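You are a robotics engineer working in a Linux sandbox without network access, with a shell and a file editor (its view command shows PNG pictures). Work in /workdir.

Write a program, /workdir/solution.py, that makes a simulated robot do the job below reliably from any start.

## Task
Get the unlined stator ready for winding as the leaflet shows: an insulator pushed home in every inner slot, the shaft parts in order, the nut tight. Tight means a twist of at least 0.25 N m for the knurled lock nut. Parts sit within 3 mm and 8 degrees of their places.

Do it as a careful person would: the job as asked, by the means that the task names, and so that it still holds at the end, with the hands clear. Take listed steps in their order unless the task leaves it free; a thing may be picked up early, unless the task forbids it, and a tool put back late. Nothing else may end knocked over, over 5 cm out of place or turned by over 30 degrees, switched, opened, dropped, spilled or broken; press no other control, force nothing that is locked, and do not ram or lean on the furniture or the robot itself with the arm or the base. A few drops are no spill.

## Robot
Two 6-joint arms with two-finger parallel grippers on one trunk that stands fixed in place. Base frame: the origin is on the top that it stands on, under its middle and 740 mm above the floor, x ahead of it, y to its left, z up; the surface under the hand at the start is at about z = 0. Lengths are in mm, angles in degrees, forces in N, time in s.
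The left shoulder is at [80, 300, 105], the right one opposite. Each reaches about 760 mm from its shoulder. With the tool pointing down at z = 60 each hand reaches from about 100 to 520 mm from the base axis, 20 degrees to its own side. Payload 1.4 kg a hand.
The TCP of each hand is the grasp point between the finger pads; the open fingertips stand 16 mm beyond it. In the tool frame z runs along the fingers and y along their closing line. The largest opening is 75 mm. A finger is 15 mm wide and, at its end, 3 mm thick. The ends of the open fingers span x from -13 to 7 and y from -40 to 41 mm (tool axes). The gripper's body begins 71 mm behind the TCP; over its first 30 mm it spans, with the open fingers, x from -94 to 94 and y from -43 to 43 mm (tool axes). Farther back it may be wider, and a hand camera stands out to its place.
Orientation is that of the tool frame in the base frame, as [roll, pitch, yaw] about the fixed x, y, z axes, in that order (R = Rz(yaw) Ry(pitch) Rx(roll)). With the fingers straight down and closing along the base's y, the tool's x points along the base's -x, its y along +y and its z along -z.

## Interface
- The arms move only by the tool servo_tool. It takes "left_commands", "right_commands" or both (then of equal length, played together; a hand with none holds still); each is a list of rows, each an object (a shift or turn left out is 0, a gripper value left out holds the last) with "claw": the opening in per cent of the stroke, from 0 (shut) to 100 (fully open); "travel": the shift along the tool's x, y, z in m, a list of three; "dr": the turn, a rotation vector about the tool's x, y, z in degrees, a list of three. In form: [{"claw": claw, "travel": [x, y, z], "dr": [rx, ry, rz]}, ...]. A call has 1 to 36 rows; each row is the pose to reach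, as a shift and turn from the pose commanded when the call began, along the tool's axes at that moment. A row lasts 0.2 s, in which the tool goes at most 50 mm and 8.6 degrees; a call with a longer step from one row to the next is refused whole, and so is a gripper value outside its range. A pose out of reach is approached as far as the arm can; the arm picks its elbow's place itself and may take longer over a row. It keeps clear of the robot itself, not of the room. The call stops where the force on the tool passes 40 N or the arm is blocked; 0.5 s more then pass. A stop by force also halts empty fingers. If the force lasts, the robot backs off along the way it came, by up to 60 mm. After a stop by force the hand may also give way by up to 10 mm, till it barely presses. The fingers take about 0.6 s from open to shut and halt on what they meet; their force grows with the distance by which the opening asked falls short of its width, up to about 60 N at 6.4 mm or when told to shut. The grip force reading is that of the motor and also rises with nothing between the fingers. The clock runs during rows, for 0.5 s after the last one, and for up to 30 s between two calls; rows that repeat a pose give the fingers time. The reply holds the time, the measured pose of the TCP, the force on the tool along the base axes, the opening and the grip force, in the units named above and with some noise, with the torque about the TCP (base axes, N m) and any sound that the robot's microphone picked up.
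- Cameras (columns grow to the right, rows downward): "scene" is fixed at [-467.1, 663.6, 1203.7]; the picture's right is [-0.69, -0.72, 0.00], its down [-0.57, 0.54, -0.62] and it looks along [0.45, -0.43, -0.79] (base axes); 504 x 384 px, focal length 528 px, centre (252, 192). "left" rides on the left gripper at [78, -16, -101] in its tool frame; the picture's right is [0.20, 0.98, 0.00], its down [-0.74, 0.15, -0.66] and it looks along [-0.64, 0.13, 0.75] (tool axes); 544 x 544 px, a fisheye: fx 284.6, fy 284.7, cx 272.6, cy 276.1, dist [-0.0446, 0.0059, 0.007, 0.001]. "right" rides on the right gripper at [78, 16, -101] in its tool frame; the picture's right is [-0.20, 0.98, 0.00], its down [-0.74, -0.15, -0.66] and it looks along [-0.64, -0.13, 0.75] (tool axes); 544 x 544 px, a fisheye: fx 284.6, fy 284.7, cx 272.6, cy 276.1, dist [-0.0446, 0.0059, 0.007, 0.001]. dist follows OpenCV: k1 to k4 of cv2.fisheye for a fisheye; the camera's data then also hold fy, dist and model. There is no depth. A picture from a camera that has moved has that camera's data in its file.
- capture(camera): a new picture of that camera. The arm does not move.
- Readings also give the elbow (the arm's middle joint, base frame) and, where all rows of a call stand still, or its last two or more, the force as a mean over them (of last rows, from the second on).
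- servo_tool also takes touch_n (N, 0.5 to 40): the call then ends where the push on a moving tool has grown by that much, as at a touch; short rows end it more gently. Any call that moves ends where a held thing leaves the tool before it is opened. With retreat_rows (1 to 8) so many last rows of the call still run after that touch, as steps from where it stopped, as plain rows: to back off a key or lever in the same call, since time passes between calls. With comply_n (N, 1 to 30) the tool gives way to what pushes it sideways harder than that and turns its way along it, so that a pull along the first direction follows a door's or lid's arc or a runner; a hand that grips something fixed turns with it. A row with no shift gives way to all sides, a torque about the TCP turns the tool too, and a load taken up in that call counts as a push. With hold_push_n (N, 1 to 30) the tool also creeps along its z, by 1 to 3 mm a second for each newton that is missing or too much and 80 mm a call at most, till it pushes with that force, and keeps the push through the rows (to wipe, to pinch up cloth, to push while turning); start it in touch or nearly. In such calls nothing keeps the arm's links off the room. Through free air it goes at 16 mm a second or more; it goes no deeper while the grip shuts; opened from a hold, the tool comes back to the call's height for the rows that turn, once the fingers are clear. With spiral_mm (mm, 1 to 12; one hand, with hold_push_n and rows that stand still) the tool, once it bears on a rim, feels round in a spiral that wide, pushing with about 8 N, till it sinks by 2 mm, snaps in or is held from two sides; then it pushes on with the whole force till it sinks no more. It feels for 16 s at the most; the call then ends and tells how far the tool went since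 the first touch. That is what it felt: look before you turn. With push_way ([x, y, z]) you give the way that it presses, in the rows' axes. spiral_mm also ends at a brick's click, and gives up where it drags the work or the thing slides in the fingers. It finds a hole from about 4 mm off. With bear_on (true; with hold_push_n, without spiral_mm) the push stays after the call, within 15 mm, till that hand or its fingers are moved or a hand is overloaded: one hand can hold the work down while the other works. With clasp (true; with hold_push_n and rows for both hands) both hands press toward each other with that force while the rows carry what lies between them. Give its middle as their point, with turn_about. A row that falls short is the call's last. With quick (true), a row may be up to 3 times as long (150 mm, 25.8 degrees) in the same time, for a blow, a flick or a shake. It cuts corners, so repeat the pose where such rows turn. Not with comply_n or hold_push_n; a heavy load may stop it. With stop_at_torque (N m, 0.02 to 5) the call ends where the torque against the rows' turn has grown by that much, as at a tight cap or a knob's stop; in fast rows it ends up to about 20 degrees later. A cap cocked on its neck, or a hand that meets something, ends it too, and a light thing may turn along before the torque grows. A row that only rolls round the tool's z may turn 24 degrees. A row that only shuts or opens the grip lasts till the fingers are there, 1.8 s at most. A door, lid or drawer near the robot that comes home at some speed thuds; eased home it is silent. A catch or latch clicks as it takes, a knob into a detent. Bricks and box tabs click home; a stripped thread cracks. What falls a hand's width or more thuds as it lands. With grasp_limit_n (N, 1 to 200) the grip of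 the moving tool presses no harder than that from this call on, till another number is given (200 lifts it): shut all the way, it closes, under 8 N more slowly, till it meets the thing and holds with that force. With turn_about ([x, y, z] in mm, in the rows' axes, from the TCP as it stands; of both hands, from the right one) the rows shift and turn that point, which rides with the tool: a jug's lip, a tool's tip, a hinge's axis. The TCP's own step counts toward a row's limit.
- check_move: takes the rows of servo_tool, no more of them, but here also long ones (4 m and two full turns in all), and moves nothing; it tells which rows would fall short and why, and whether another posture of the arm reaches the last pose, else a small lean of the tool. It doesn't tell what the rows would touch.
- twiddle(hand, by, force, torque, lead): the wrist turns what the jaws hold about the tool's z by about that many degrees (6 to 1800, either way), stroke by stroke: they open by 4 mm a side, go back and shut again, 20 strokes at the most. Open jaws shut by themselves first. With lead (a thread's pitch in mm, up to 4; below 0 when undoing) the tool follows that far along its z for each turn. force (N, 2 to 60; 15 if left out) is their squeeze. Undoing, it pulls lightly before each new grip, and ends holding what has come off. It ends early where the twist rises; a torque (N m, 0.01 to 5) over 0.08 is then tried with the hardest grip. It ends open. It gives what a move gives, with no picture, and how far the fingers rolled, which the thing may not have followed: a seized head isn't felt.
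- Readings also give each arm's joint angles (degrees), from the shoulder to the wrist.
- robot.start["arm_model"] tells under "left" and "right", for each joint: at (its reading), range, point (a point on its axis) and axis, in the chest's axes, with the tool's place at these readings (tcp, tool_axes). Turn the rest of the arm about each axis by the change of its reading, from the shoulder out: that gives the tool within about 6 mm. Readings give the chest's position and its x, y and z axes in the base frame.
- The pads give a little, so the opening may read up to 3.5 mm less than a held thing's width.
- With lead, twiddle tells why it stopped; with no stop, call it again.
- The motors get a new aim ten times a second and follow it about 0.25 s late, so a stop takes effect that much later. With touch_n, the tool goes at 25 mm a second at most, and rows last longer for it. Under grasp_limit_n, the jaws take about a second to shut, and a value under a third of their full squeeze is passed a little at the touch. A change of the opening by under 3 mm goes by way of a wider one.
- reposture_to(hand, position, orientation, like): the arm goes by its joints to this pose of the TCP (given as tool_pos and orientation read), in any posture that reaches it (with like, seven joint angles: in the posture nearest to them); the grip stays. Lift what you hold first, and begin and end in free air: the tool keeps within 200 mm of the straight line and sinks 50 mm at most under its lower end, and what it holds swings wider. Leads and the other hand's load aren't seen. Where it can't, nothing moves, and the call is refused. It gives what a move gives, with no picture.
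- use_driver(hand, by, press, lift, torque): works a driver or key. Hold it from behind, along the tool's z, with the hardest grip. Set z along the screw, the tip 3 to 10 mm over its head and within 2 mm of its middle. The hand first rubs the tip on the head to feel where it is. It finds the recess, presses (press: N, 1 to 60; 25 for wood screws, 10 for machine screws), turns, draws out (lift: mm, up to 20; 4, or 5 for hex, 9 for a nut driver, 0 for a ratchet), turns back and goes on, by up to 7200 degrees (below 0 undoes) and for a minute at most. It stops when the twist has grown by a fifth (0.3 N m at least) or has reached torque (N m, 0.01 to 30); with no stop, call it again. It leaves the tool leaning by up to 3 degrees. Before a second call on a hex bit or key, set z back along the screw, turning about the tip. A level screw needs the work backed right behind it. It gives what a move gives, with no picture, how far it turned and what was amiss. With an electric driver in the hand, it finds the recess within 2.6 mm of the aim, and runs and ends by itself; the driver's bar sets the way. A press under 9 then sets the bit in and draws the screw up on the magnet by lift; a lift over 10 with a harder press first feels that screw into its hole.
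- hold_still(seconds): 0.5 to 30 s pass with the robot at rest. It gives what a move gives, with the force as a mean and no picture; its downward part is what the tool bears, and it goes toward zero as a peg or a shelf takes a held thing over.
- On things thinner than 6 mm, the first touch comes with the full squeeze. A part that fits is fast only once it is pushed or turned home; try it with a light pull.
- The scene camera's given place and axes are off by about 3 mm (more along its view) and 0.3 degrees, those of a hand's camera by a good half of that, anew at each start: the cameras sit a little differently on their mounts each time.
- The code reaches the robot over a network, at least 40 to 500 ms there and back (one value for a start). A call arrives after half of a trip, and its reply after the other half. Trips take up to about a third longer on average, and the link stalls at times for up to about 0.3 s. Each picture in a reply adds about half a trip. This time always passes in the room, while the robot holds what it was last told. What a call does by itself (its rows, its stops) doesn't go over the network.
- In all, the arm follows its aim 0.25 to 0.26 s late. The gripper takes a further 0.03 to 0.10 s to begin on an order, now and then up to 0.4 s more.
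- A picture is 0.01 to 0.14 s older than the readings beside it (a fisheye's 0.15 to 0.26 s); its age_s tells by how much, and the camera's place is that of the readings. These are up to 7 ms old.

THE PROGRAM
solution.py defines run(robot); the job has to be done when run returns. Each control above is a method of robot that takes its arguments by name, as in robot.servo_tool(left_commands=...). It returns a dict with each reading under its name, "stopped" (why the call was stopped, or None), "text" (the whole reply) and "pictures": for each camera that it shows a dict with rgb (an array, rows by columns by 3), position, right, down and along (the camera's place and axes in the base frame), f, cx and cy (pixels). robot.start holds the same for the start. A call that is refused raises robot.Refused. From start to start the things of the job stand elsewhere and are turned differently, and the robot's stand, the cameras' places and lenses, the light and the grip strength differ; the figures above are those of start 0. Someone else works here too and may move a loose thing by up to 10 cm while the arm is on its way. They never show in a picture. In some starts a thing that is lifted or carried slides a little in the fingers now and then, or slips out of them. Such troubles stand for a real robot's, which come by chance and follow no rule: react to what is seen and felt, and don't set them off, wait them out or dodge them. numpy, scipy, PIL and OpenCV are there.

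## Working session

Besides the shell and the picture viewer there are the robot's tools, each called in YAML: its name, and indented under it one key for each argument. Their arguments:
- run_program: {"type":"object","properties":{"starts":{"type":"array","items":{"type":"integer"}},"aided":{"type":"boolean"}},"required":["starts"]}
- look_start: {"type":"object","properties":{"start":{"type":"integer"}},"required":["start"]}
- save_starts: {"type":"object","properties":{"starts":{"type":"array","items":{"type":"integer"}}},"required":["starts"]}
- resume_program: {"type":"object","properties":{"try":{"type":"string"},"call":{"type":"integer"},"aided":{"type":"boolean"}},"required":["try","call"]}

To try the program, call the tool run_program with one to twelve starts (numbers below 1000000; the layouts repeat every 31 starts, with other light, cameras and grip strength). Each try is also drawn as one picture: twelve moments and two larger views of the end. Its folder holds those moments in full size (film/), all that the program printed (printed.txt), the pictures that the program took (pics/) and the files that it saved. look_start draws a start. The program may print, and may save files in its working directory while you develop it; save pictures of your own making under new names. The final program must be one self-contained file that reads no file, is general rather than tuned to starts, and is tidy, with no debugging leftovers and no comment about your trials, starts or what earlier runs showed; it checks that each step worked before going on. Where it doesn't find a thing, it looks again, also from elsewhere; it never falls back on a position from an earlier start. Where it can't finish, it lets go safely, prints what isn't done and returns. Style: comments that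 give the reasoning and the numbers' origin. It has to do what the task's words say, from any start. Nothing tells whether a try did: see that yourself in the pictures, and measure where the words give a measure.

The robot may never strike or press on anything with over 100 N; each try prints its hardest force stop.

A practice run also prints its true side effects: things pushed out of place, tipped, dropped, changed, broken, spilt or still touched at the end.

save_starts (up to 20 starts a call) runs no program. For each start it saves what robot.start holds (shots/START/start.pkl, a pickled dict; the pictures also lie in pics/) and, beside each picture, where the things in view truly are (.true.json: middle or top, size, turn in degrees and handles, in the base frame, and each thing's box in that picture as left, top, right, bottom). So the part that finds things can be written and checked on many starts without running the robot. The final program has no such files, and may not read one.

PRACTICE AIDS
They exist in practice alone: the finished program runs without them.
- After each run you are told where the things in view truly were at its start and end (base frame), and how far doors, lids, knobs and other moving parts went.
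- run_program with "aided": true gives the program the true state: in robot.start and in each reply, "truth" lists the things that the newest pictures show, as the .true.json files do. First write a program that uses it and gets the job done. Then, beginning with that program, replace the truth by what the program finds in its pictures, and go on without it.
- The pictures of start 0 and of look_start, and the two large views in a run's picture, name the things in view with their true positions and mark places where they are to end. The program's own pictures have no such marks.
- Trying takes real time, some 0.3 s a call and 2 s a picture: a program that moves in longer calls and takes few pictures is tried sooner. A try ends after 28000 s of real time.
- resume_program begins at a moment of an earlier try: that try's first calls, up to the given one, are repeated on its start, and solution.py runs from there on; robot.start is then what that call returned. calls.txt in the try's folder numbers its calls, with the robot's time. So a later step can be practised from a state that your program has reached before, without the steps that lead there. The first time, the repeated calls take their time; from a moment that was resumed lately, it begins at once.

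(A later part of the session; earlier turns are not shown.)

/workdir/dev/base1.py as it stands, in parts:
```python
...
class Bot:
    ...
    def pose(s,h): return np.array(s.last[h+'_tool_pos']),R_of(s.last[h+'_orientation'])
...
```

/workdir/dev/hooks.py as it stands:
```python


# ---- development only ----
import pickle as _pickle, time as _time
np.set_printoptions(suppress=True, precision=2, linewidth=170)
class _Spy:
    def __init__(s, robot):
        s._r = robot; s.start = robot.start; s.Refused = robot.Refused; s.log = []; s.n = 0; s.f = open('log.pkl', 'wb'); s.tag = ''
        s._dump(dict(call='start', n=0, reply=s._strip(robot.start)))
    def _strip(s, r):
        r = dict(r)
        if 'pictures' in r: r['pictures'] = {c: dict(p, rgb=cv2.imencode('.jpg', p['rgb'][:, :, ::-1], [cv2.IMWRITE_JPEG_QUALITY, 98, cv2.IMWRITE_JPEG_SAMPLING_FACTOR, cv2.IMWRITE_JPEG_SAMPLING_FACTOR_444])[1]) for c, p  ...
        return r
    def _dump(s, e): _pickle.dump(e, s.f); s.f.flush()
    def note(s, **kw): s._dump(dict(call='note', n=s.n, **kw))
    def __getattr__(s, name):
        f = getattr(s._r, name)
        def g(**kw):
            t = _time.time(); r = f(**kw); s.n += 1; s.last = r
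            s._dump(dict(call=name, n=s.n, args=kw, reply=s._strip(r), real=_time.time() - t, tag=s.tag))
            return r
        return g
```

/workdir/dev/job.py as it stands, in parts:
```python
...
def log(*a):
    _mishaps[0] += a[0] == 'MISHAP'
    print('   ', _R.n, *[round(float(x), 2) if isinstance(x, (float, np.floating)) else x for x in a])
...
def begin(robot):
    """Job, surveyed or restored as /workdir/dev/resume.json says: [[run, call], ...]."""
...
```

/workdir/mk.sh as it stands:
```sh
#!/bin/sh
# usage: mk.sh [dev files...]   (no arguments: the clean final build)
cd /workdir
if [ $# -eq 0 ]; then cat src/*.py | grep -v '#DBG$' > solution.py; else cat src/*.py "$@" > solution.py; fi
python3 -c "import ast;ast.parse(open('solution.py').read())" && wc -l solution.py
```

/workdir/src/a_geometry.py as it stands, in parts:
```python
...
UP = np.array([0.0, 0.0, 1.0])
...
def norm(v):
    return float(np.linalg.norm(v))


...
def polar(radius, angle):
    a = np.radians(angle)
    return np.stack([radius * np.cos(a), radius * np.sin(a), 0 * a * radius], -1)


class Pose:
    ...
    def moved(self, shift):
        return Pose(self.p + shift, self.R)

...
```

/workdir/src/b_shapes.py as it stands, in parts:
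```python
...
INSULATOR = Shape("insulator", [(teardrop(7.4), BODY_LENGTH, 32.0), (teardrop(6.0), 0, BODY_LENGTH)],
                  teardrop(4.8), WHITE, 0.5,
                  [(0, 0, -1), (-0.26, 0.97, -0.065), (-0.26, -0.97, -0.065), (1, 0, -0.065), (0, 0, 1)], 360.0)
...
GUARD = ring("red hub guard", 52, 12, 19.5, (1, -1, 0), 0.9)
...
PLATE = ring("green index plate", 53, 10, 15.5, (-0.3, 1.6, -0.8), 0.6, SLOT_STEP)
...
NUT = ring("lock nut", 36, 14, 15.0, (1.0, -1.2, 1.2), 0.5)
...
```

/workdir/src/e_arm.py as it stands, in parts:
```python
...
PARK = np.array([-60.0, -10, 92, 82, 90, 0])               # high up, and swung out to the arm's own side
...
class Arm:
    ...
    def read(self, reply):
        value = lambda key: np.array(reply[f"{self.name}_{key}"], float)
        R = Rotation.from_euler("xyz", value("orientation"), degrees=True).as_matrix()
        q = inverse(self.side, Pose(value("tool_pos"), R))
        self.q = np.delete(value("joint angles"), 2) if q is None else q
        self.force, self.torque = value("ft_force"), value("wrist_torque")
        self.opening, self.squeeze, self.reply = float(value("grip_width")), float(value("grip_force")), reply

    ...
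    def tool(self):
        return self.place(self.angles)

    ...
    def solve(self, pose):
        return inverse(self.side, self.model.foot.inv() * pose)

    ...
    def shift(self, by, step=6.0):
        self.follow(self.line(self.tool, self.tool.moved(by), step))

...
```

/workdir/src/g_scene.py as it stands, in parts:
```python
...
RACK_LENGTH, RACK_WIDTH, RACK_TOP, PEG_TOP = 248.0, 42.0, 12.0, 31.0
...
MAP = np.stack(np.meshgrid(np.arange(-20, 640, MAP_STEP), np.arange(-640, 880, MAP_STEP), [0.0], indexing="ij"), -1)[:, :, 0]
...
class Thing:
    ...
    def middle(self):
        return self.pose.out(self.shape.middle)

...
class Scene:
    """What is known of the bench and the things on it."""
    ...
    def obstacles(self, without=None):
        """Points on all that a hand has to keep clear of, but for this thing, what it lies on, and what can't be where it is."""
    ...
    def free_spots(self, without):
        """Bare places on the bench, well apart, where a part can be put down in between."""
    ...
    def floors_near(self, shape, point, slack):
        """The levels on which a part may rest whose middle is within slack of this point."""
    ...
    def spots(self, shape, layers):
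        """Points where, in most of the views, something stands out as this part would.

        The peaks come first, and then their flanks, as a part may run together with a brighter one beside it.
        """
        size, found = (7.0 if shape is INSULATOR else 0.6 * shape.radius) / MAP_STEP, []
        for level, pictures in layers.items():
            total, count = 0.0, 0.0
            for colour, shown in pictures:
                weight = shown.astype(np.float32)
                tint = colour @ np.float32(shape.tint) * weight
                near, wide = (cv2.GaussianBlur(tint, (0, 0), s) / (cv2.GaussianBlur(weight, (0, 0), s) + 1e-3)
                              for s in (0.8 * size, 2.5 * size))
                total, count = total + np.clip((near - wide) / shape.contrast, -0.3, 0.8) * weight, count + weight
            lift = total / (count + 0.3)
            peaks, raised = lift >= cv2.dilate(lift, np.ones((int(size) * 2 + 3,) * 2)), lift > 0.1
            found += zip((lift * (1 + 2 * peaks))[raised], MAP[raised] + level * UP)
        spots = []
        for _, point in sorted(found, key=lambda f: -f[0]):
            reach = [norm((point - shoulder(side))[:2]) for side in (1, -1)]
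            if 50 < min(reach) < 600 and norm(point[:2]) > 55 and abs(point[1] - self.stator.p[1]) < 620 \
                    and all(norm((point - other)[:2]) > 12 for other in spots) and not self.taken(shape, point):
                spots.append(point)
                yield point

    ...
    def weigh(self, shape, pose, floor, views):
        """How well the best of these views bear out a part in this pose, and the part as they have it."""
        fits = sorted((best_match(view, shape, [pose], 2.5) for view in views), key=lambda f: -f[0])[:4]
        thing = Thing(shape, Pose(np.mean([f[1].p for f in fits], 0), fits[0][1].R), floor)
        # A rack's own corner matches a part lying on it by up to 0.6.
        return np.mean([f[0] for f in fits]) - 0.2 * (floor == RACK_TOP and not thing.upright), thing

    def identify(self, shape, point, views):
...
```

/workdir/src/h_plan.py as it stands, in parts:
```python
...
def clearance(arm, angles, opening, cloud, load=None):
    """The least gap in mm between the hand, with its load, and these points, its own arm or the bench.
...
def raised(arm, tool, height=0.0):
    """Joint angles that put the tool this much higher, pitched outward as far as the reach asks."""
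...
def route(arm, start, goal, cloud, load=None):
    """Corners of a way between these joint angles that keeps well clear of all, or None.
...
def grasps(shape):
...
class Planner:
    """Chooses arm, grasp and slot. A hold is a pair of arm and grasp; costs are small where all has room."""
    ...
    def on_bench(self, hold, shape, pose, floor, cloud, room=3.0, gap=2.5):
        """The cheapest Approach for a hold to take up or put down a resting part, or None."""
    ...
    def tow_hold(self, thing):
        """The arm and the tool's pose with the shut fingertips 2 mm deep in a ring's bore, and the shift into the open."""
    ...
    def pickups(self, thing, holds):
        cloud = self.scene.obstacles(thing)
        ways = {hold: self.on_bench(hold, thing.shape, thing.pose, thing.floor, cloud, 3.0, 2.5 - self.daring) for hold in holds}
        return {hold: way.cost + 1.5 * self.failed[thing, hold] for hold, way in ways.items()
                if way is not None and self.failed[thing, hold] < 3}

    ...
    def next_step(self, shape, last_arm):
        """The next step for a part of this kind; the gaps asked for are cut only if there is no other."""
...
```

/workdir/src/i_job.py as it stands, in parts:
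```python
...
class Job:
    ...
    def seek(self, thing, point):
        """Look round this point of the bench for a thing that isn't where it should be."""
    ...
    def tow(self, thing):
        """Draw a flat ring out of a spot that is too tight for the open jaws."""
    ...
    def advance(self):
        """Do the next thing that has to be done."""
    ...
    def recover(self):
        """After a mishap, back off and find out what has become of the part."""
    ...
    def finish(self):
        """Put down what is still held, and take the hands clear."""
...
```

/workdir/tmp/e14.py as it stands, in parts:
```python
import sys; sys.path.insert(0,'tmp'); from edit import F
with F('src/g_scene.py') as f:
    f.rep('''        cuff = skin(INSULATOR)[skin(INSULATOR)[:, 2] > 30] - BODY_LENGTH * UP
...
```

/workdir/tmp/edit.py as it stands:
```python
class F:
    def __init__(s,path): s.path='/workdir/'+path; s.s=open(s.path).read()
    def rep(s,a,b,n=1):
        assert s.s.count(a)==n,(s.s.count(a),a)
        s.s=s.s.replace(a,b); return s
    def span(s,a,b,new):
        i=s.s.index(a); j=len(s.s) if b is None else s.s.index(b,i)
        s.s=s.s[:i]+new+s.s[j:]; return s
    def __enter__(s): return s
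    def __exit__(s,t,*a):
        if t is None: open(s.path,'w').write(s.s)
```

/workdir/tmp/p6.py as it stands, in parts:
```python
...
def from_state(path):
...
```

```bash
cd /workdir; python3 - <<'E'
import sys; sys.path.insert(0,'tmp')
from edit import F
with F('src/g_scene.py') as f:
    f.rep("""        # A rack's own corner matches a part lying on it by up to 0.6.
        return np.mean([f[0] for f in fits]) - 0.2 * (floor == RACK_TOP and not thing.upright), thing
""","""        # A rack's own end matches a part lying on it by up to 0.6, and one lying beside it by up to 0.55.
        doubt = 0.1 * ((floor == RACK_TOP) + (RACK_TOP in self.floors_near(shape, thing.middle, 8))) * (not thing.upright)
        return np.mean([f[0] for f in fits]) - doubt, thing
""")
    f.rep("""            peaks, raised = lift >= cv2.dilate(lift, np.ones((int(size) * 2 + 3,) * 2)), lift > 0.1
            found += zip((lift * (1 + 2 * peaks))[raised], MAP[raised] + level * UP)
""","""            peaks, marked = lift >= cv2.dilate(lift, np.ones((int(size) * 2 + 3,) * 2)), lift > 0.1
            found += zip((lift * (1 + 2 * peaks))[marked], MAP[marked] + level * UP)
""")
E
grep -n "look_everywhere" dev/*.py tmp/p7.py tmp/rs.py; cat dev/job.py; cat dev/r3.py; cat tmp/p7.py; grep -n "SHAFT_RADIUS\b.*=" src/*.py | head -3; grep -n "^GUARD\|^NUT\|^PLATE\|^SPACER\|^COLLAR" src/*.py
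```

```text
# ---- dev harness for the job ----
import json as _json, os as _os
np.set_printoptions(suppress=True, precision=1, linewidth=200)
_R = None; _shots = []
_ALL = SHAFT_PARTS + [INSULATOR]
class Cap(Exception): pass
_mishaps = [0]; CAP_TIME = 2400; CAP_MISHAPS = 16
def log(*a):
    _mishaps[0] += a[0] == 'MISHAP'
    print('   ', _R.n, *[round(float(x), 2) if isinstance(x, (float, np.floating)) else x for x in a])
def log_step(job, st):
    R = st.grasp.tool.R; tg = st.target
    print('STEP n=%d t=%.0f' % (_R.n, job.arm.reply['time']), st.thing.shape.name, st.thing.middle, 'up' if st.thing.upright else 'lying', st.arm.name,
          'yaw %d lean %d' % (heading(-R[:, 0]), round(math.degrees(math.acos(max(-1, min(1, -R[2, 2])))))), '->', ('bench', tg.p, 'up' if tg.R[2, 2] > .9 else 'lying') if isinstance(tg, Pose) else tg)
def spy(view, shape, pose, tag):
    _R.note(tag=tag, shape=_ALL.index(shape), pose=(pose.p, pose.R), cam=(view.pose.p, view.pose.R), arm=view.arm.name, opening=view.opening, errors=view.arm.model.errors)
    if tag == 'prior': return
    u = np.round(view.pixels(pose.out(shape.middle))); half = 70 if shape is INSULATOR else 105; k = 210 / half / 1.5
    im = cv2.resize(cv2.getRectSubPix(view.rgb, (2 * half,) * 2, tuple(map(float, np.clip(u, 0, 543)))), (280, 280), interpolation=cv2.INTER_CUBIC)
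    P, N = outline(view, shape, pose); ok = view.shows(pose.out(P))
    for p, o in zip((view.pixels(pose.out(P)) - u + half) * k - 0.5, ok): cv2.circle(im, tuple(np.round(p).astype(int)), 1, (255, 0, 255) if o else (255, 255, 0), -1)
    cv2.putText(im, '%d %s' % (_R.n, tag), (2, 14), 0, 0.5, (255, 255, 0)); cv2.imwrite('spy_%04d_%s.jpg' % (_R.n, tag), im[:, :, ::-1])
def _P(p): return (p.p, p.R)
def checkpoint(job):
    sc = job.scene
    if job.arm.reply['time'] > CAP_TIME - 300 * (len(sc.stack) < 5) or _mishaps[0] >= CAP_MISHAPS: raise Cap()
    st = dict(arms={a.name: (a.model.errors, a.command, a.trim, a.way, a.claw, a.adrift, a.barred) for a in job.arms}, arm=job.arm.name, stator=_P(sc.stator),
              things=[(_ALL.index(t.shape), _P(t.pose), t.floor, t.failures) for t in sc.things], lined=sc.lined, proud=sc.proud, checked=job.slots_checked, chains=[[_P(c) for c in t.chain] for t in sc.things], stack=[_ALL.index(s) for s in sc.stack],
              clear=np.packbits(sc.clear), behind=np.packbits(sc.behind), racks=[_P(r) for r in sc.racks], boards=sc.boards)
    _pickle.dump(st, open('state_%d.pkl' % _R.n, 'wb'))
def restore(job, path):
    st = _pickle.load(open(path, 'rb')); job.arms = [a for a in job.arms if a.name in st['arms']]
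    for a in job.arms:
        e, a.command, a.trim, a.way, a.claw, a.adrift, a.barred = st['arms'][a.name]; a.model = ArmModel(a.side, e)
        if a.name == st['arm']: job.arm = a
    sc = job.scene = Scene(Pose(*st['stator'])); job.planner = Planner(sc, job.arms); sh = MAP.shape[:2]
    for i, p, f, n in st['things']: sc.things.append(Thing(_ALL[i], Pose(*p), f)); sc.things[-1].failures = n
    sc.lined, sc.stack, sc.racks, sc.boards = set(st['lined']), [_ALL[i] for i in st['stack']], [Pose(*r) for r in st['racks']], st['boards']
    sc.proud, job.slots_checked = set(st.get('proud', ())), st.get('checked', False)
    for t, c in zip(sc.things, st.get('chains', [])): t.chain = [Pose(*p) for p in c]
    sc.clear, sc.behind = (np.unpackbits(st[k])[:sh[0] * sh[1]].reshape(sh) > 0 for k in ('clear', 'behind'))
def _entries(run):
    f = open('/workdir/runs/%s/log.pkl' % run, 'rb')
    while True:
        try: yield _pickle.load(f)
        except EOFError: return
def begin(robot):
    """Job, surveyed or restored as /workdir/dev/resume.json says: [[run, call], ...]."""
    global _R
    _R = _Spy(robot); job = Job(_R)
    if robot.start['time'] > 1:
        def off(c):
            es = [e for e in _entries(c[0]) if e['n'] <= c[1] and 'left_tool_pos' in e.get('reply', {})]
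            if not es: return 50
            e = es[-1]
            return sum(norm(np.array(e['reply'][k]) - robot.start[k]) for k in ('left_tool_pos', 'right_tool_pos')) + abs(e['reply']['time'] - robot.start['time'])
        run, n = min(_json.load(open('/workdir/dev/resume.json')), key=off); _R.n = n; print('resumed', run, n, off((run, n)))
        m = max(k for k in (int(f[6:-4]) for f in _os.listdir('/workdir/runs/' + run) if f.startswith('state_')) if k <= n)
        restore(job, '/workdir/runs/%s/state_%d.pkl' % (run, m))
        for e in _entries(run):
            if e['call'] == 'servo_tool' and m < e['n'] <= n:
                for a in job.arms:
                    rows = e['args'].get(a.name + '_commands')
                    if rows:
                        a.command = inverse(a.side, forward(a.side, a.command) * Pose(np.array(rows[-1]['travel']) * 1000, from_rotvec(rows[-1]['dr']))); a.claw = rows[-1]['claw'] * 0.75; job.arm = a
    else: job.survey()
    return job
def run(robot):
    import traceback
    t0 = _time.process_time(); print('wall', _time.strftime('%H:%M:%S'))
    job = begin(robot)
    try: job.carry_on()
    except Cap: print('CAP', job.undone(), job.arm.reply['time'], 'cpu', round(_time.process_time() - t0), _time.strftime('%H:%M:%S')); return
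    except Exception: traceback.print_exc(); return
    job.finish(); print('END', job.undone(), job.arm.reply['time'], 'cpu', round(_time.process_time() - t0), _time.strftime('%H:%M:%S'))
exec(open('tmp/p6.py').read().split("if __name__=='__main__':\n  runs")[0])
for r in sys.argv[1:]:
    print('start'+r); dry(*from_state('tmp/st_%s.pkl'%r)); sys.stdout.flush()
src/b_shapes.py:9:SHAFT_RADIUS, SHAFT_TOP = 7.5, 164.0
src/b_shapes.py:66:GUARD = ring("red hub guard", 52, 12, 19.5, (1, -1, 0), 0.9)
src/b_shapes.py:67:SPACER = ring("brass spacer", 24.5, 34, 15.5, (0.6, 0.4, -1), 0.7)
src/b_shapes.py:68:PLATE = ring("green index plate", 53, 10, 15.5, (-0.3, 1.6, -0.8), 0.6, SLOT_STEP)
src/b_shapes.py:69:COLLAR = ring("black collar", 30, 20, 15.5, (0.8, -1.8, 0), 1.0)
src/b_shapes.py:70:NUT = ring("lock nut", 36, 14, 15.0, (1.0, -1.2, 1.2), 0.5)
src/h_plan.py:16:NUT_GRIP_LEVEL = 155.5                          # fingertips here hold the nut over all of its way down
src/i_job.py:10:NUT_TURNS = 8.0                        # the nut has 9 mm to go on a pitch of 1.5 mm; the rest is to spare
```

```bash
cd /workdir; cat src/e_arm.py; cat dev/r4.py
```

```text
# -------------------------------------------------------------------- arms

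PINCH = np.array([-3.0, 0.0, 11.0])    # the middle of the pads near their tips, in the tool frame
# Friction holds a moving joint this far behind its command (measured from the readings).
FRICTION_LAG = np.array([0.25, 0.6, 0.5, 0.45, 0.5, 0.4])
# What may be wrong with an arm's readings, with the usual value and the spread of each, as fitted
# to hand-camera pictures: joint offsets, play in the gears, sag per N m of weight, the camera's
# seat (mm, degrees), and the shift and tilt of the whole arm.
OFFSET, PLAY, SAG, SEAT, FOOT = slice(0, 6), slice(6, 12), slice(12, 18), slice(18, 24), slice(24, 29)
USUAL_ERROR = np.r_[[0, 0.25, 0.15, 0, 0, 0], [0.1, 0.04, 0.01, 0.01, 0.06, 0.01],
                    [0, 0.04, 0, 0.34, 0.76, 0], [0, 0, 0, 0, 0, 0], [0, 0, -0.6, -0.1, -0.55]]
ERROR_SPREAD = np.r_[[0.5, 0.4, 0.3, 3.0, 2.2, 2.5], [0.04] * 6, [0.01, 0.03, 0.04, 0.15, 0.15, 0.01],
                     [1.8, 1.6, 1.8, 0.15, 0.15, 0.15], [0.9, 1.1, 1.1, 0.2, 0.25]]
# In this posture the errors turn the tool but hardly shift it, as if the arms were zeroed there.
HOME = np.array([0.5, 25.1, 74.5, 81.0, 89.3, 0.5])
PARK = np.array([-60.0, -10, 92, 82, 90, 0])               # high up, and swung out to the arm's own side
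STIFFNESS = np.radians([80.0, 80, 80, 10, 10, 10])           # N m for each degree off the command
# Joints that hardly turn in a short approach are wound up by this much first, so that
# their friction always acts the same way.
WIND_UP = np.array([1.0, 0.8, 0, 0, 1.5, 2.0])
LINK_WEIGHTS = np.array([14.0, 10.0, 4.5, 4.0, 8.0])        # N, rough: the sag factors absorb the scale


class Mishap(Exception):
    """Something didn't go as planned; the text says what."""


class NoWay(Mishap):
    """A move was given up before it began, for lack of room or reach."""


def weight_torques(side, q):
    """The torque of the arm's own weight on each joint, in N m."""
    tool, points, axes = chain(side, q)
    middles = np.r_[(points[1:4] + points[2:5]) / 2, points[4] + np.outer([20, 80], tool.R[:, 2])]
    levers = np.array([LINK_WEIGHTS[max(j - 1, 0):] @ (middles[max(j - 1, 0):] - points[j]) for j in range(6)])
    return (axes[:, 1] * levers[:, 0] - axes[:, 0] * levers[:, 1]) / 1000


class Stance:
    """An arm's joint readings, with the way that each joint last went."""

    def __init__(self, side, q, way):
        self.side, self.q, self.way, self.torques = side, q, way.copy(), weight_torques(side, q)

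    def angles(self, model):
        errors = model.errors
        return self.q + errors[OFFSET] - errors[PLAY] * self.way + errors[SAG] * self.torques

    def camera(self, model):
        return model.foot * forward(self.side, self.angles(model)) * model.seat


class ArmModel:
    """One guess at an arm's reading errors, with the frames that follow from it."""

    def __init__(self, side, errors):
        self.errors, self.seat = errors, camera_mount(side).nudged(errors[SEAT])
        foot = np.r_[errors[FOOT], 0] - [0, 0, 0, 0, errors[OFFSET][1], 0]
        true_home = forward(side, Stance(side, HOME, np.zeros(6)).angles(self))
        self.foot = Pose(forward(side, HOME).p).nudged(foot) * Pose(-true_home.p)


class Arm:
    """Moves one arm in true coordinates, making up for its reading errors and its friction."""

    def __init__(self, robot, name):
        self.robot, self.name, self.side = robot, name, 1 if name == "left" else -1
        self.model = ArmModel(self.side, USUAL_ERROR)
        self.way = np.zeros(6)
        self.read(robot.start)
        self.command = self.q.copy()       # as joint readings; the robot never reports it
        self.trim = np.zeros(6)            # what the last careful approach had to add to the command
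        self.adrift = False                # whether a stop has left the command uncertain
        self.burden = 0.0                  # the weight of what the hand carries, in N
        self.claw = 75.0                   # the opening asked for
        self.barred = []                   # commands at which, the robot says, it would meet itself

    def read(self, reply):
        value = lambda key: np.array(reply[f"{self.name}_{key}"], float)
        R = Rotation.from_euler("xyz", value("orientation"), degrees=True).as_matrix()
        q = inverse(self.side, Pose(value("tool_pos"), R))
        self.q = np.delete(value("joint angles"), 2) if q is None else q
        self.force, self.torque = value("ft_force"), value("wrist_torque")
        self.opening, self.squeeze, self.reply = float(value("grip_width")), float(value("grip_force")), reply

    @property
    def angles(self):
        return Stance(self.side, self.q, self.way).angles(self.model)

    @property
    def tool(self):
        return self.place(self.angles)

    def place(self, angles):
        return self.model.foot * forward(self.side, angles)

    def solve(self, pose):
        return inverse(self.side, self.model.foot.inv() * pose)

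    def reading_for(self, angles):
        """What the motors read at these true angles, the play aside."""
        return angles - self.model.errors[OFFSET] - self.model.errors[SAG] * weight_torques(self.side, angles)

    def springs(self, angles, point):
        """How far each joint's command must lead it for each N and each N m exerted at this point of the tool."""
        tool, joints, axes = chain(self.side, angles)
        return np.c_[np.cross(axes, (tool.out(point) - joints) / 1000), axes] / STIFFNESS[:, None]

    def room(self, angles):
        return -180.0 if angles is None else joint_room(angles - self.model.errors[OFFSET])

    def look(self):
        picture = self.robot.capture(camera=self.name)["pictures"][self.name]
        u, _, v = np.linalg.svd(np.array([picture[k] for k in ("right", "down", "along")]).T)
        q = inverse(self.side, Pose(picture["position"], u @ v) * camera_mount(self.side).inv())
        self.q = self.q if q is None else q
        return View(picture, self, Stance(self.side, self.q, self.way))

    def send(self, commands, ask=False, **options):
        """Play these joint commands as rows; with ask, only once the robot has said that they keep clear of it."""
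        for first in range(0, len(commands), 36):
            origin, rows = forward(self.side, self.command).inv(), []
            for command in commands[first:first + 36]:
                step = origin * forward(self.side, command)
                rows.append({"travel": (step.p / 1000).tolist(), "dr": to_rotvec(step.R).tolist(),
                             "claw": float(np.clip(self.claw / 0.75, 0, 100))})
            move = {f"{self.name}_commands": rows}
            try:
                clash = ask and re.search(r"row (\d+): the arm would meet", self.robot.check_move(**move)["text"])
                if clash:
                    self.barred.append(commands[first + int(clash[1]) - 1])
                    log('barred', self.name, self.barred[-1], forward(self.side, self.barred[-1]).p)  #DBG
                    raise NoWay(f"the {self.name} arm would come too near the robot itself")
                self.read(self.robot.servo_tool(**move, **options))
            except self.robot.Refused as refusal:
                raise Mishap(f"the {self.name} arm refused a move: {refusal}") from refusal
            self.command = command
            trouble = self.reply["stopped"] or next((key for key in self.reply if "out of reach" in key), None)
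            if trouble:
                # The robot now takes about the pose that it has reached as its command.
                self.command, self.adrift = self.q.copy(), True
                raise Mishap(f"the {self.name} arm stopped: {trouble}")

    def follow(self, path, rest=0, **options):
        """Go through these true joint angles, a row each, and rest for some rows at the last."""
        if any(self.room(angles) < -3 for angles in path):
            raise NoWay(f"the {self.name} arm can't reach that far")
        commands, turned, way = [], self.angles, self.way
        for angles in path:
            moved = abs(angles - turned) > 0.15
            way = np.where(moved, np.sign(angles - turned), way)
            turned = np.where(moved, angles, turned)
            command = self.reading_for(angles) + (FRICTION_LAG + self.model.errors[PLAY]) * way + self.trim \
                + self.springs(angles, PINCH)[:, 2] * self.burden
            commands.append(np.clip(command, JOINT_LOW + 0.3, JOINT_HIGH - 0.3))
        self.send(self.within_row_limits(commands) + commands[-1:] * rest, **options)
        self.way = way

    def within_row_limits(self, commands):
        rows = [self.command]
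        for command in commands:
            last = rows[-1]
            shift, turn = forward(self.side, last).apart(forward(self.side, command))
            count = max(1, math.ceil(shift / 44), math.ceil(turn / 8))
            rows += [last + (command - last) * (i + 1) / count for i in range(count)]
        return rows[1:]

    def line(self, start, goal, step):
        """Joint angles along a straight line of the tool, in steps of that many mm."""
        shift, turn = start.apart(goal)
        count = max(1, math.ceil(shift / step), math.ceil(turn / 7))
        return [self.solve(start.toward(goal, (i + 1) / count)) for i in range(count)]

    def between(self, a, b, shift, turn):
        """Joint angles from a, which is left out, to b, in steps that shift and turn the tool about so far."""
        poses = [forward(self.side, a + (b - a) * t) for t in np.linspace(0, 1, 5)]
        count = max(1, math.ceil(4 * max(max(np.divide(p.apart(q), (shift, turn))) for p, q in zip(poses, poses[1:]))))
        return [a + (b - a) * (i + 1) / count for i in range(count)]

    def travel(self, corners, rest=0):
        """Go by the joints through these corners, or as near them as the joints' ranges allow."""
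        offset = self.model.errors[OFFSET]
        corners = [np.clip(corner, JOINT_LOW + offset + 1, JOINT_HIGH + offset - 1) for corner in corners]
        legs = zip([self.angles] + corners, corners)
        self.follow([angles for a, b in legs for angles in self.between(a, b, 40, 7.5)], rest, ask=True)

    def shift(self, by, step=6.0):
        self.follow(self.line(self.tool, self.tool.moved(by), step))

    def settle(self, goal, back, within):
        """Bring the tool to this pose from a little way back. Friction scatters each approach by a
        millimetre or so; after a larger miss it is made again, with part of the miss made up for."""
        start, aim, trim = goal.moved(back), self.solve(goal), self.trim
        if min(self.room(aim), self.room(self.solve(start))) < 0:
            raise NoWay(f"the {self.name} arm can't reach that far")
        wound = self.solve(start)
        wound += WIND_UP * np.where(wound < aim - 0.1, -1, 1) * (abs(wound - aim) < 1.0)
        for attempt in range(5):
            self.follow(self.line(self.tool, start, 15)[:-1] + [wound] * 2 + self.line(start, goal, 4), 2, ask=not attempt)
            miss, off = aim - self.angles, self.tool.p - goal.p
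            log('settle', norm(off), miss, self.trim)  #DBG
            if self.adrift:
                self.command, self.adrift = self.command - miss, False
            else:
                self.trim = np.clip(self.trim + miss * (0.6 if norm(off) > within else 0.2), -1, 1)
            if norm(off) < within:
                return
            within += 0.15
        if norm(off) > 4:
            self.trim = trim
            raise Mishap(f"something is in the {self.name} hand's way")

    def press(self, tools, loads, point, rest=1, **options):
        """Go through these tool poses, with the springs of the joints stretched so far that the tool
        bears on what it meets with these loads: a force (N) at this point of it, then a torque (N m)."""
        path = [self.solve(tool) for tool in tools]
        if any(angles is None for angles in path):
            raise NoWay(f"the {self.name} arm can't reach that far")
        self.follow([angles + self.springs(angles, point)[:, :len(load)] @ load for angles, load in zip(path, loads)],
                    rest, **options)

    def grip(self, opening, **options):
        """Work the jaws, with the command set where the arm is, as it creeps toward any other."""
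        self.claw = opening
        self.send([self.q + self.trim + self.springs(self.q, PINCH)[:, 2] * self.burden], **options)
        # A row that shifts the command doesn't wait for the jaws. The lightest grip used reads 11 N.
        for _ in range(3):
            if abs(self.opening - opening) > 1.5 and self.squeeze < 8:
                self.send([self.command])


# ---- dev: staged drops on the stator, to practise the recovery ----
_rng = np.random.default_rng(5); _drops = [0]; _diag = [0]
_line_slot, _next_step, _makeshifts = Job.line_slot, Planner.next_step, makeshifts
def _dropping(self):
    if len(self.scene.lined) < 7 or _drops[0] >= 7: return _line_slot(self)
    _drops[0] += 1; step = self.held
    off = np.r_[_rng.uniform(-14, 14, 2), HOVER + _rng.choice([0, 0, 25])]
    self.go(raised(self.arm, self.scene.slot(step.target).moved(off) * step.tool, 45), 1)
    self.go(raised(self.arm, self.scene.slot(step.target).moved(off) * step.tool), 1)
    print('STAGED DROP', _drops[0], step.target, off); _mishaps[0] = 0
    self.arm.grip(26)
    raise Mishap('staged drop')
def _diagonal(self, shape, last_arm):
    global makeshifts
    if _drops[0] >= 7 and not any(t.astray for t in self.scene.things): raise Cap()
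    if _diag[0] < 2:
        _diag[0] += 1; self.daring = 0.0
        thing = min((t for t in self.scene.things if t.shape is INSULATOR and t.upright and t.floor == 0), key=lambda t: t.failures)
        makeshifts = lambda pose: [g for g in _makeshifts(pose) if 18.5 < g.width < 21.3 and abs(g.tool.R[2, 2]) < 0.97]
        step = self.rescue(thing); makeshifts = _makeshifts
        if step: print('DIAGONAL', step.grasp.width); return step
    return _next_step(self, shape, last_arm)
Job.line_slot, Planner.next_step = _dropping, _diagonal
CAP_TIME = 2300
```

```bash
cd /workdir; export OMP_NUM_THREADS=1; cat tmp/o0.txt; pkill -f ph2.py; ./mk.sh dev/hooks.py dev/job.py dev/r3.py; ls tmp/st_*.pkl | tr '\n' ' '; cat tmp/p6.py | head -70
```

```text
030_start74 36s 112s [] min 0.73 [] [('insul', 140, [(0.55, [244.0, 18.0, 11.0]), (0.5, [214.0, 17.0, 11.0]), (0.49, [228.0, 235.0, 11.0])]), ('lock ', 40, []), ('black', 40, [])]
030_start64 119s 103s [] min 0.64 [] [('insul', 140, [(0.53, [241.0, 319.0, 11.0]), (0.49, [227.0, -356.0, 11.0])]), ('lock ', 40, []), ('black', 40, [])]
2673 solution.py
tmp/st_32.pkl tmp/st_33.pkl tmp/st_38.pkl tmp/st_40.pkl tmp/st_41.pkl tmp/st_42.pkl tmp/st_44.pkl tmp/st_45.pkl tmp/st_46.pkl tmp/st_47.pkl tmp/st_48.pkl tmp/st_49.pkl tmp/st_50.pkl tmp/st_51.pkl tmp/st_52.pkl tmp/st_53.pkl tmp/st_54.pkl tmp/st_55.pkl tmp/st_56.pkl tmp/st_57.pkl tmp/st_58.pkl tmp/st_59.pkl tmp/st_60.pkl tmp/st_61.pkl tmp/st_64.pkl tmp/st_74.pkl import sys
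exec(open('tmp/p1.py').read().split("if __name__")[0])
def from_state(path):
    st=pickle.load(open(path,'rb')); arms=[]
    for n,v in st['arms'].items():
        a=Arm.__new__(Arm); a.name=n; a.side=1 if n=='left' else -1; a.model=ArmModel(a.side,v[0]); a.barred=[]; a.way=np.zeros(6); a.claw=0; a.opening=0; a.q=PARK.copy(); arms.append(a)
    sc=Scene(Pose(*st['stator'])); sh=MAP.shape[:2]
    sc.things=[Thing(_ALL[i],Pose(*p),f) for i,p,f,n in st['things']]
    sc.lined,sc.stack,sc.racks,sc.boards=set(st['lined']),[_ALL[i] for i in st['stack']],[Pose(*r) for r in st['racks']],st['boards']
    sc.clear,sc.behind=(np.unpackbits(st[k])[:sh[0]*sh[1]].reshape(sh)>0 for k in ('clear','behind'))
    return arms,sc
def first_state(run): return min(glob.glob(run+'/state_*.pkl'),key=lambda f:int(f.split('_')[-1][:-4]))
if __name__=='__main__':
  runs=[r for r in sorted(glob.glob('runs/'+sys.argv[1])) if glob.glob(r+'/state_*')]
  for run in runs[int(sys.argv[2])::2]:
    print(run[-7:]); dry(*from_state(first_state(run)))
```

```bash
cd /workdir; export OMP_NUM_THREADS=1; cat tmp/p1.py | head -60; (time python3 tmp/p7.py 59 33) > tmp/o1.txt 2>&1 & (time python3 tmp/p7.py 47 48) > tmp/o2.txt 2>&1; wait; cat tmp/o1.txt tmp/o2.txt | cut -c1-220
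```

```text
exec(open('dev/off.py').read())
def dry(arms,sc,verbose=True):
    pl=Planner(sc,arms);last=arms[0];t0=time.time();log=[]
    for a in arms: a.q=PARK.copy()
    for shape in [INSULATOR]+SHAFT_PARTS:
        for n in range(40):
            if not any(t.shape is shape for t in sc.things): break
            st=pl.next_step(shape,last)
            if st is None: log.append('STUCK %s %s'%(shape.name,[(t.middle.round(),t.upright) for t in sc.things if t.shape is shape]));sc.things=[t for t in sc.things if t.shape is not shape];break
            a=last=st.arm;th=st.thing;cloud=sc.obstacles(th)
            c,tool,near,far=pl.on_bench((a,st.grasp),shape,th.pose,th.floor,cloud,3,2.5-pl.daring)
            a.opening=st.grasp.opening;up=overlook(a,tool.moved(far),a.opening,cloud);r=route(a,a.angles,up,sc.obstacles()) if up is not None else None
            flag=(" MAKESHIFT" if isinstance(st.grasp,Makeshift) else "")+("" if r else " NOROUTE1")+(' DARING' if pl.daring else '')
            a.q=a.reading_for(up if up is not None else PARK);g=raised(a,tool.moved(far));flag+='' if route(a,a.angles,g,sc.obstacles()) else ' NOROUTE0';a.q=a.reading_for(a.solve(tool.moved(near)));a.opening=st.grasp.width
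            sc.things.remove(th)
            load=Solids([st.grasp.tool.into(block(*zip(shape.corners.min(0),shape.corners.max(0))))])
            if isinstance(st.target,Pose):
                w=pl.on_bench((a,st.grasp),shape,st.target,0,cloud,0.5,-3);g=raised(a,w.tool.moved(w.far));tg='bench(%d,%d,%s)'%(*st.target.p[:2],'up' if st.target.R[2,2]>.9 else 'lying')
            elif st.target is None:
                cs=pl.on_shaft(a,st.grasp.tool,shape,np.arange(14)*SLOT_STEP);k=min(cs,key=cs.get);g=a.solve(sc.stator*Pose(184*UP,rot_z(k))*st.grasp.tool);tg='shaft[%d]'%len(cs)
            else: g=raised(a,sc.slot(st.target).moved(HOVER*UP)*st.grasp.tool);tg='s%d'%st.target
            r=route(a,a.angles,g,sc.obstacles(),load);flag+='' if r else ' NOROUTE2'
            a.q=a.reading_for(g)
            if isinstance(st.target,Pose): th.pose,th.floor=(shape.resting(rot_z(heading(st.target.R[:,0])),st.target.p,0.) if isinstance(st.grasp,Makeshift) else st.target),0.0;sc.things.append(th)
            elif st.target is None: sc.stack.append(shape)
            else:
                sc.lined.add(st.target); pa,home=pl.push_hold(st.target,a)
                if pa is None: flag+=' NOPUSH'
                else:
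                    ang=(sc.slot(st.target)*home).apart(a.tool)[1]
                    if pa is not a or ang>25: flag+=' push%s%d'%('' if pa is a else 'OTHER',ang)
            R=st.grasp.tool.R
            log.append('%s%s%d/%d>%s c%.1f%s'%(shape.name[0],a.name[0].upper(),heading(-R[:,0]),round(math.degrees(math.asin(np.clip(-R[2,0],-1,1)))),tg,c,flag))
    print('  %.0fs'%(time.time()-t0),len(log),' | '.join(log))
if __name__=='__main__':
  for run in RUNS[int(sys.argv[1])::2]:
    arms,stator,views,truth=rebuild(run);print(run[-7:]);dry(arms,scene_of(run,stator))
start59
  30s 20 iL0/-12>s2 c0.4 | iL0/-12>s7 c0.4 | iL-13/-12>s8 c0.7 | iL0/8>s9 c0.0 push61 | iR0/0>s5 c0.2 | iR0/0>s12 c0.2 | iR0/5>s13 c0.1 | iR0/-12>s11 c0.4 | iR13/0>s4 c0.9 push32 | iR180/11>s6 c0.1 push60 | iR0/11>s0 c1.
start33
  39s 21 iL0/0>s8 c0.2 | iL0/5>s13 c0.1 | iL0/-12>s7 c0.4 | iL0/0>s1 c0.2 | iL13/0>s0 c0.4 | iL0/-24>s2 c1.3 | iL-13/0>s9 c1.1 push32 | iR0/-12>s6 c0.4 | iR0/8>s4 c0.0 push61 | iR0/8>s3 c0.0 | iR0/-24>s11 c0.7 | iR13/-12

real	1m9.891s
user	1m6.849s
sys	0m0.644s
start47
  45s 24 iL0/-12>s7 c0.4 | iL-13/0>s8 c0.4 push32 | iL0/5>s0 c0.3 push30 | iL13/-12>s1 c0.9 | iR0/0>s4 c0.2 | iR0/0>s3 c0.2 | iR0/0>s5 c0.2 | iR-13/0>s12 c0.4 | iR-13/0>s13 c1.2 | iR0/-24>s11 c1.0 | iR-13/5>s2 c1.7 | iR1
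start48
  23s 20 iL0/0>s2 c0.2 | iL0/0>s13 c0.2 | iL0/0>s11 c0.2 | iL13/0>s1 c0.4 | iL0/8>s10 c0.1 | iL-13/-12>s9 c0.8 | iL0/-12>s4 c1.1 | iL180/8>s6 c0.0 push60 | iL13/0>s12 c1.5 | iL0/-24>s8 c0.6 push28 | iL180/0>s3 c0.2 push6

real	1m9.199s
user	1m6.296s
sys	0m0.788s
```

```bash
cd /workdir; export OMP_NUM_THREADS=1; cat tmp/o1.txt tmp/o2.txt | cut -c200-900
cat > tmp/tw.py <<'E'
exec(open('tmp/p6.py').read().split("if __name__=='__main__':\n  runs")[0])
for r in sys.argv[1:]:
    arms,sc=from_state('tmp/st_%s.pkl'%r); pl=Planner(sc,arms)
    sc.lined=set(range(14)); sc.things=[t for t in sc.things if t.shape is not INSULATOR]
    for t in sc.things:
        if t.shape.radius>t.shape.height:
            t0=time.time()
            try: a,tool,shift=pl.tow_hold(t); print(r,t.shape.name,t.middle.round(),a.name,tool.p.round(),tool.R[:,2].round(2),shift.round(),'%.0fs'%(time.time()-t0), route(a,PARK,raised(a,tool,30),sc.obstacles()) is not None)
            except Mishap as m: print(r,t.shape.name,m)
E
python3 tmp/tw.py 59 47
```

```text
ush60 | iR0/11>s0 c1.0 | iR90/-33>s3 c1.3 push30 | iR-90/-33>s1 c1.3 push30 | iL0/8>s10 c0.0 | rL0/4>bench(128,-112,up) c1.6 NOROUTE2 | rL0/28>shaft[5] c0.3 | bR0/28>shaft[5] c0.3 | gR0/20>shaft[5] c0.2 | bR0/28>shaft[5] c0.3 | lR0/20>shaft[5] c0.2

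4>s11 c0.7 | iR13/-12>s5 c0.7 | iR180/0>s12 c0.2 push60 | iL31/-18>bench(355,244,up) c7.4 MAKESHIFT DARING | iL0/8>s10 c0.0 | rL0/0>bench(140,80,up) c2.5 DARING | rL0/20>shaft[4] c0.2 | bL0/28>shaft[5] c0.3 | gR0/28>shaft[5] c0.3 | bL0/36>shaft[5] c1.8 | lR0/28>shaft[5] c0.3





iR-13/5>s2 c1.7 | iR180/-12>bench(368,-319,up) c1.9 | iR0/0>s6 c0.2 | iL175/-1>bench(440,278,lying) c2.7 | iR-74/-44>bench(271,98,up) c0.5 | iL0/8>s10 c0.0 | iL-74/-44>bench(383,197,up) c0.5 | iL0/8>s9 c0.0 | rL0/-12>bench(268,96,up) c2.3 | rR0/20>shaft[5] c0.2 | bR0/28>shaft[5] c0.3 | gR0/20>shaft[5] c0.2 | bR0/20>shaft[5] c0.2 | lR0/20>shaft[5] c0.2

iL180/0>s3 c0.2 push60 | iL0/11>s0 c0.5 | iL180/8>s7 c0.2 push60 | iL-90/-12>bench(198,15,up) c1.6 | iL-13/-12>s5 c0.7 | rL0/-33>shaft[2] c1.1 | bL0/28>shaft[4] c0.3 | gL0/-33>shaft[2] c2.7 | bL0/16>shaft[4] c0.1 | lL0/20>shaft[5] c0.2




59 red hub guard [ 47. 164.   6.] left [ 40. 164.  27.] [ 0.41 -0.   -0.91] [ -8. -44.   0.] 1s True
59 green index plate [ 327. -331.    5.] right [ 327. -331.   24.] [ 0.  0. -1.] [ 8. 44.  0.] 1s True
59 lock nut [ 403. -404.    7.] right [ 403. -404.   28.] [ 0.  0. -1.] [ 34. -29.   0.] 1s True
47 red hub guard no hand can get at the red hub guard
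47 green index plate [ 375. -425.    5.] right [ 375. -425.   24.] [ 0.  0. -1.] [ 34. -29.   0.] 1s True
47 lock nut [ 276. -330.    7.] right [ 277. -330.   28.] [ 0.  0. -1.] [45.  0.  0.] 1s True
```

```bash
cd /workdir; export OMP_NUM_THREADS=1; cat > tmp/tw2.py <<'E'
exec(open('tmp/p6.py').read().split("if __name__=='__main__':\n  runs")[0])
for r in sys.argv[1:]:
    arms,sc=from_state('tmp/st_%s.pkl'%r); pl=Planner(sc,arms)
    sc.lined=set(range(14)); sc.things=[t for t in sc.things if t.shape is not INSULATOR]
    t=[t for t in sc.things if t.shape is GUARD][0]; p0=t.pose
    print(r,'stator',sc.stator.p.round(),'guard',t.middle.round(),'racks',[x.p.round() for x in sc.racks],[(x.shape.name[:5],x.middle.round()) for x in sc.things])
    cloud=sc.obstacles(t); holds=list(itertools.product(arms,grasps(GUARD)[:13]))
    for sh in [0*UP]+list(polar(45.0,np.arange(0,360,30))):
        t.pose=p0.moved(sh); t0=time.time(); pk=pl.pickups(t,holds)
        room=np.linalg.norm((cloud[cloud[:,2]<70]-t.middle)[:,:2],axis=1).min()
        print(sh.round(),'room %.0f'%room,len(pk),'%.2f'%min(pk.values(),default=99),'%.1fs'%(time.time()-t0))
E
python3 tmp/tw2.py 59 47; ls runs | grep -E "start(90|59|47|78)$"
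```

```text
59 stator [286.  -8.   0.] guard [ 47. 164.   6.] racks [array([ 238., -232.,    0.]), array([237., 206.,   0.])] [('red h', array([ 47., 164.,   6.])), ('brass', array([159.,  -3.,  17.])), ('green', array([ 327., -331.,    5.])), ('lock ', array([ 403., -404.,    7.])), ('black', array([ 321., -134.,   10.]))]
[0. 0. 0.] room 18 6 1.56 0.7s
[45.  0.  0.] room 25 13 0.28 0.9s
[39. 22.  0.] room 11 5 1.81 0.7s
[23. 39.  0.] room 6 2 2.32 0.6s
[ 0. 45.  0.] room 4 0 99.00 0.5s
[-22.  39.   0.] room 11 4 1.75 0.6s
[-39.  22.   0.] room 27 8 0.58 0.8s
[-45.   0.   0.] room 37 14 0.16 0.9s
[-39. -23.   0.] room 48 18 0.50 1.2s
[-23. -39.   0.] room 58 21 0.32 1.3s
[ -0. -45.   0.] room 63 24 0.00 1.5s
[ 23. -39.   0.] room 57 26 0.00 1.8s
[ 39. -23.   0.] room 42 26 0.00 1.3s
47 stator [236. -59.   0.] guard [312. -52.   6.] racks [array([180., 174.,   0.]), array([ 179., -282.,    0.])] [('red h', array([312., -52.,   6.])), ('brass', array([283., 189.,  17.])), ('green', array([ 375., -425.,    5.])), ('lock ', array([ 276., -330.,    7.])), ('black', array([ 346., -235.,   10.]))]
[0. 0. 0.] room 1 1 2.29 0.7s
[45.  0.  0.] room 46 3 1.09 0.6s
[39. 22.  0.] room 43 10 0.42 0.6s
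[23. 39.  0.] room 33 12 0.16 0.7s
[ 0. 45.  0.] room 17 8 0.58 0.7s
[-22.  39.   0.] room 5 2 1.23 0.7s
[-39.  22.   0.] room 3 0 99.00 0.7s
[-45.   0.   0.] room 2 0 99.00 0.8s
[-39. -23.   0.] room 2 0 99.00 0.7s
[-23. -39.   0.] room 5 0 99.00 0.7s
[ -0. -45.   0.] room 9 1 1.66 0.7s
[ 23. -39.   0.] room 28 2 1.27 0.6s
[ 39. -23.   0.] room 41 3 1.03 0.6s
027_start47
028_start59
030_start78
030_start90
```

```bash
cd /workdir; export OMP_NUM_THREADS=1; cat > dev/r5.py <<'E'
# ---- dev: practise towing ----
Scene.count_cuffs = lambda self, views, in_hand: None
def run(robot):
    import traceback
    job = begin(robot); sc = job.scene; print('wall', _time.strftime('%H:%M:%S'))
    sc.lined, job.slots_checked = set(range(14)), True
    guard = [t for t in sc.things if t.shape is GUARD][0]
    # the insulators that would be gone by now stay as obstacles
    try:
        for n in range(14):
            if sc.stack: break
            try: job.advance()
            except Mishap as m:
                log('MISHAP', m)
                with contextlib.suppress(Mishap): job.recover()
        for shape in (PLATE, NUT):
            t = [t for t in sc.things if t.shape is shape][0]; print('before', shape.name, t.middle)
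            job.tow(t); print('aimed', t.middle)
            job.seek(t, t.middle); print('seen', t.middle)
    except Exception: traceback.print_exc()
    job.finish(); print('END', job.arm.reply['time'], _time.strftime('%H:%M:%S'))
E
./mk.sh dev/hooks.py dev/job.py dev/r5.py
cat > tmp/tw3.py <<'E'
exec(open('tmp/p6.py').read().split("if __name__=='__main__':\n  runs")[0])
arms,sc=from_state('tmp/st_59.pkl'); pl=Planner(sc,arms)
sc.lined=set(range(14)); sc.things=[t for t in sc.things if t.shape is not INSULATOR]
t=[t for t in sc.things if t.shape is GUARD][0]
for sh in (0*UP,np.array([-8,-44,0.])):
    t.pose=t.pose.moved(sh)
    st=pl.next_step(GUARD,arms[0]); a=st.arm; cloud=sc.obstacles(t)
    print(st.target if not isinstance(st.target,Pose) else st.target.p, [s.round() for s in sc.free_spots(t)])
    c,tool,near,far=pl.on_bench(st.hold,GUARD,t.pose,0,cloud,3,2.5)
    a.opening=a.claw=52; start=a.solve(tool.moved(near)); print('start',start.round(),clearance(a,start,52,cloud,st.load))
    if isinstance(st.target,Pose):
        w=pl.on_bench(st.hold,GUARD,st.target,0,cloud,.5,-3); g=raised(a,w.tool.moved(w.far)); print('goal',g.round(),clearance(a,g,52,cloud,st.load),w.cost)
        print(route(a,start,g,cloud,st.load), route(a,start,PARK,cloud,st.load), route(a,PARK,g,cloud,st.load))
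E
python3 tmp/tw3.py
```

```text
2686 solution.py
[ 128. -112.    0.] [array([ 128., -112.,    0.]), array([176., -76.,   0.]), array([132.,  64.,   0.]), array([392., 284.,   0.]), array([424., 232.,   0.]), array([416., 340.,   0.]), array([388., 124.,   0.]), array([ 368., -208.,    0.]), array([ 308., -212.,    0.]), array([ 276., -404.,    0.]), array([392., -80.,   0.])]
start [ 99. -24. 141.  59.  87. -33.] -5.999983444791026
goal [76. 35. 72. 73. 94. 88.] 41.373343105068386 0.16
None [array([ 98.96, -25.25, 134.57,  67.28,  87.43, -32.95]), array([ 98.89, -25.51, 127.19,  74.91,  87.42, -33.03]), array([ 19.44, -10.  ,  92.  ,  82.  ,  88.71, -16.51]), array([-60., -10.,  92.,  82.,  90.,   0.])] [array([75.17, 23.34, 59.4 , 82.28, 92.09, 87.46]), array([75.46, 27.87, 61.98, 84.13, 93.03, 87.53]), array([75.86, 35.28, 60.74, 83.94, 93.62, 87.85]), array([75.9 , 34.74, 72.09, 73.14, 93.62, 87.9 ])]
None [array([ 128., -112.,    0.]), array([176., -76.,   0.]), array([132.,  64.,   0.]), array([392., 284.,   0.]), array([424., 232.,   0.]), array([416., 340.,   0.]), array([388., 124.,   0.]), array([ 368., -208.,    0.]), array([ 308., -212.,    0.]), array([ 276., -404.,    0.]), array([392., -80.,   0.])]
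start [ 87.  30.  84.  61.  62. -80.] 22.312065996821723
```

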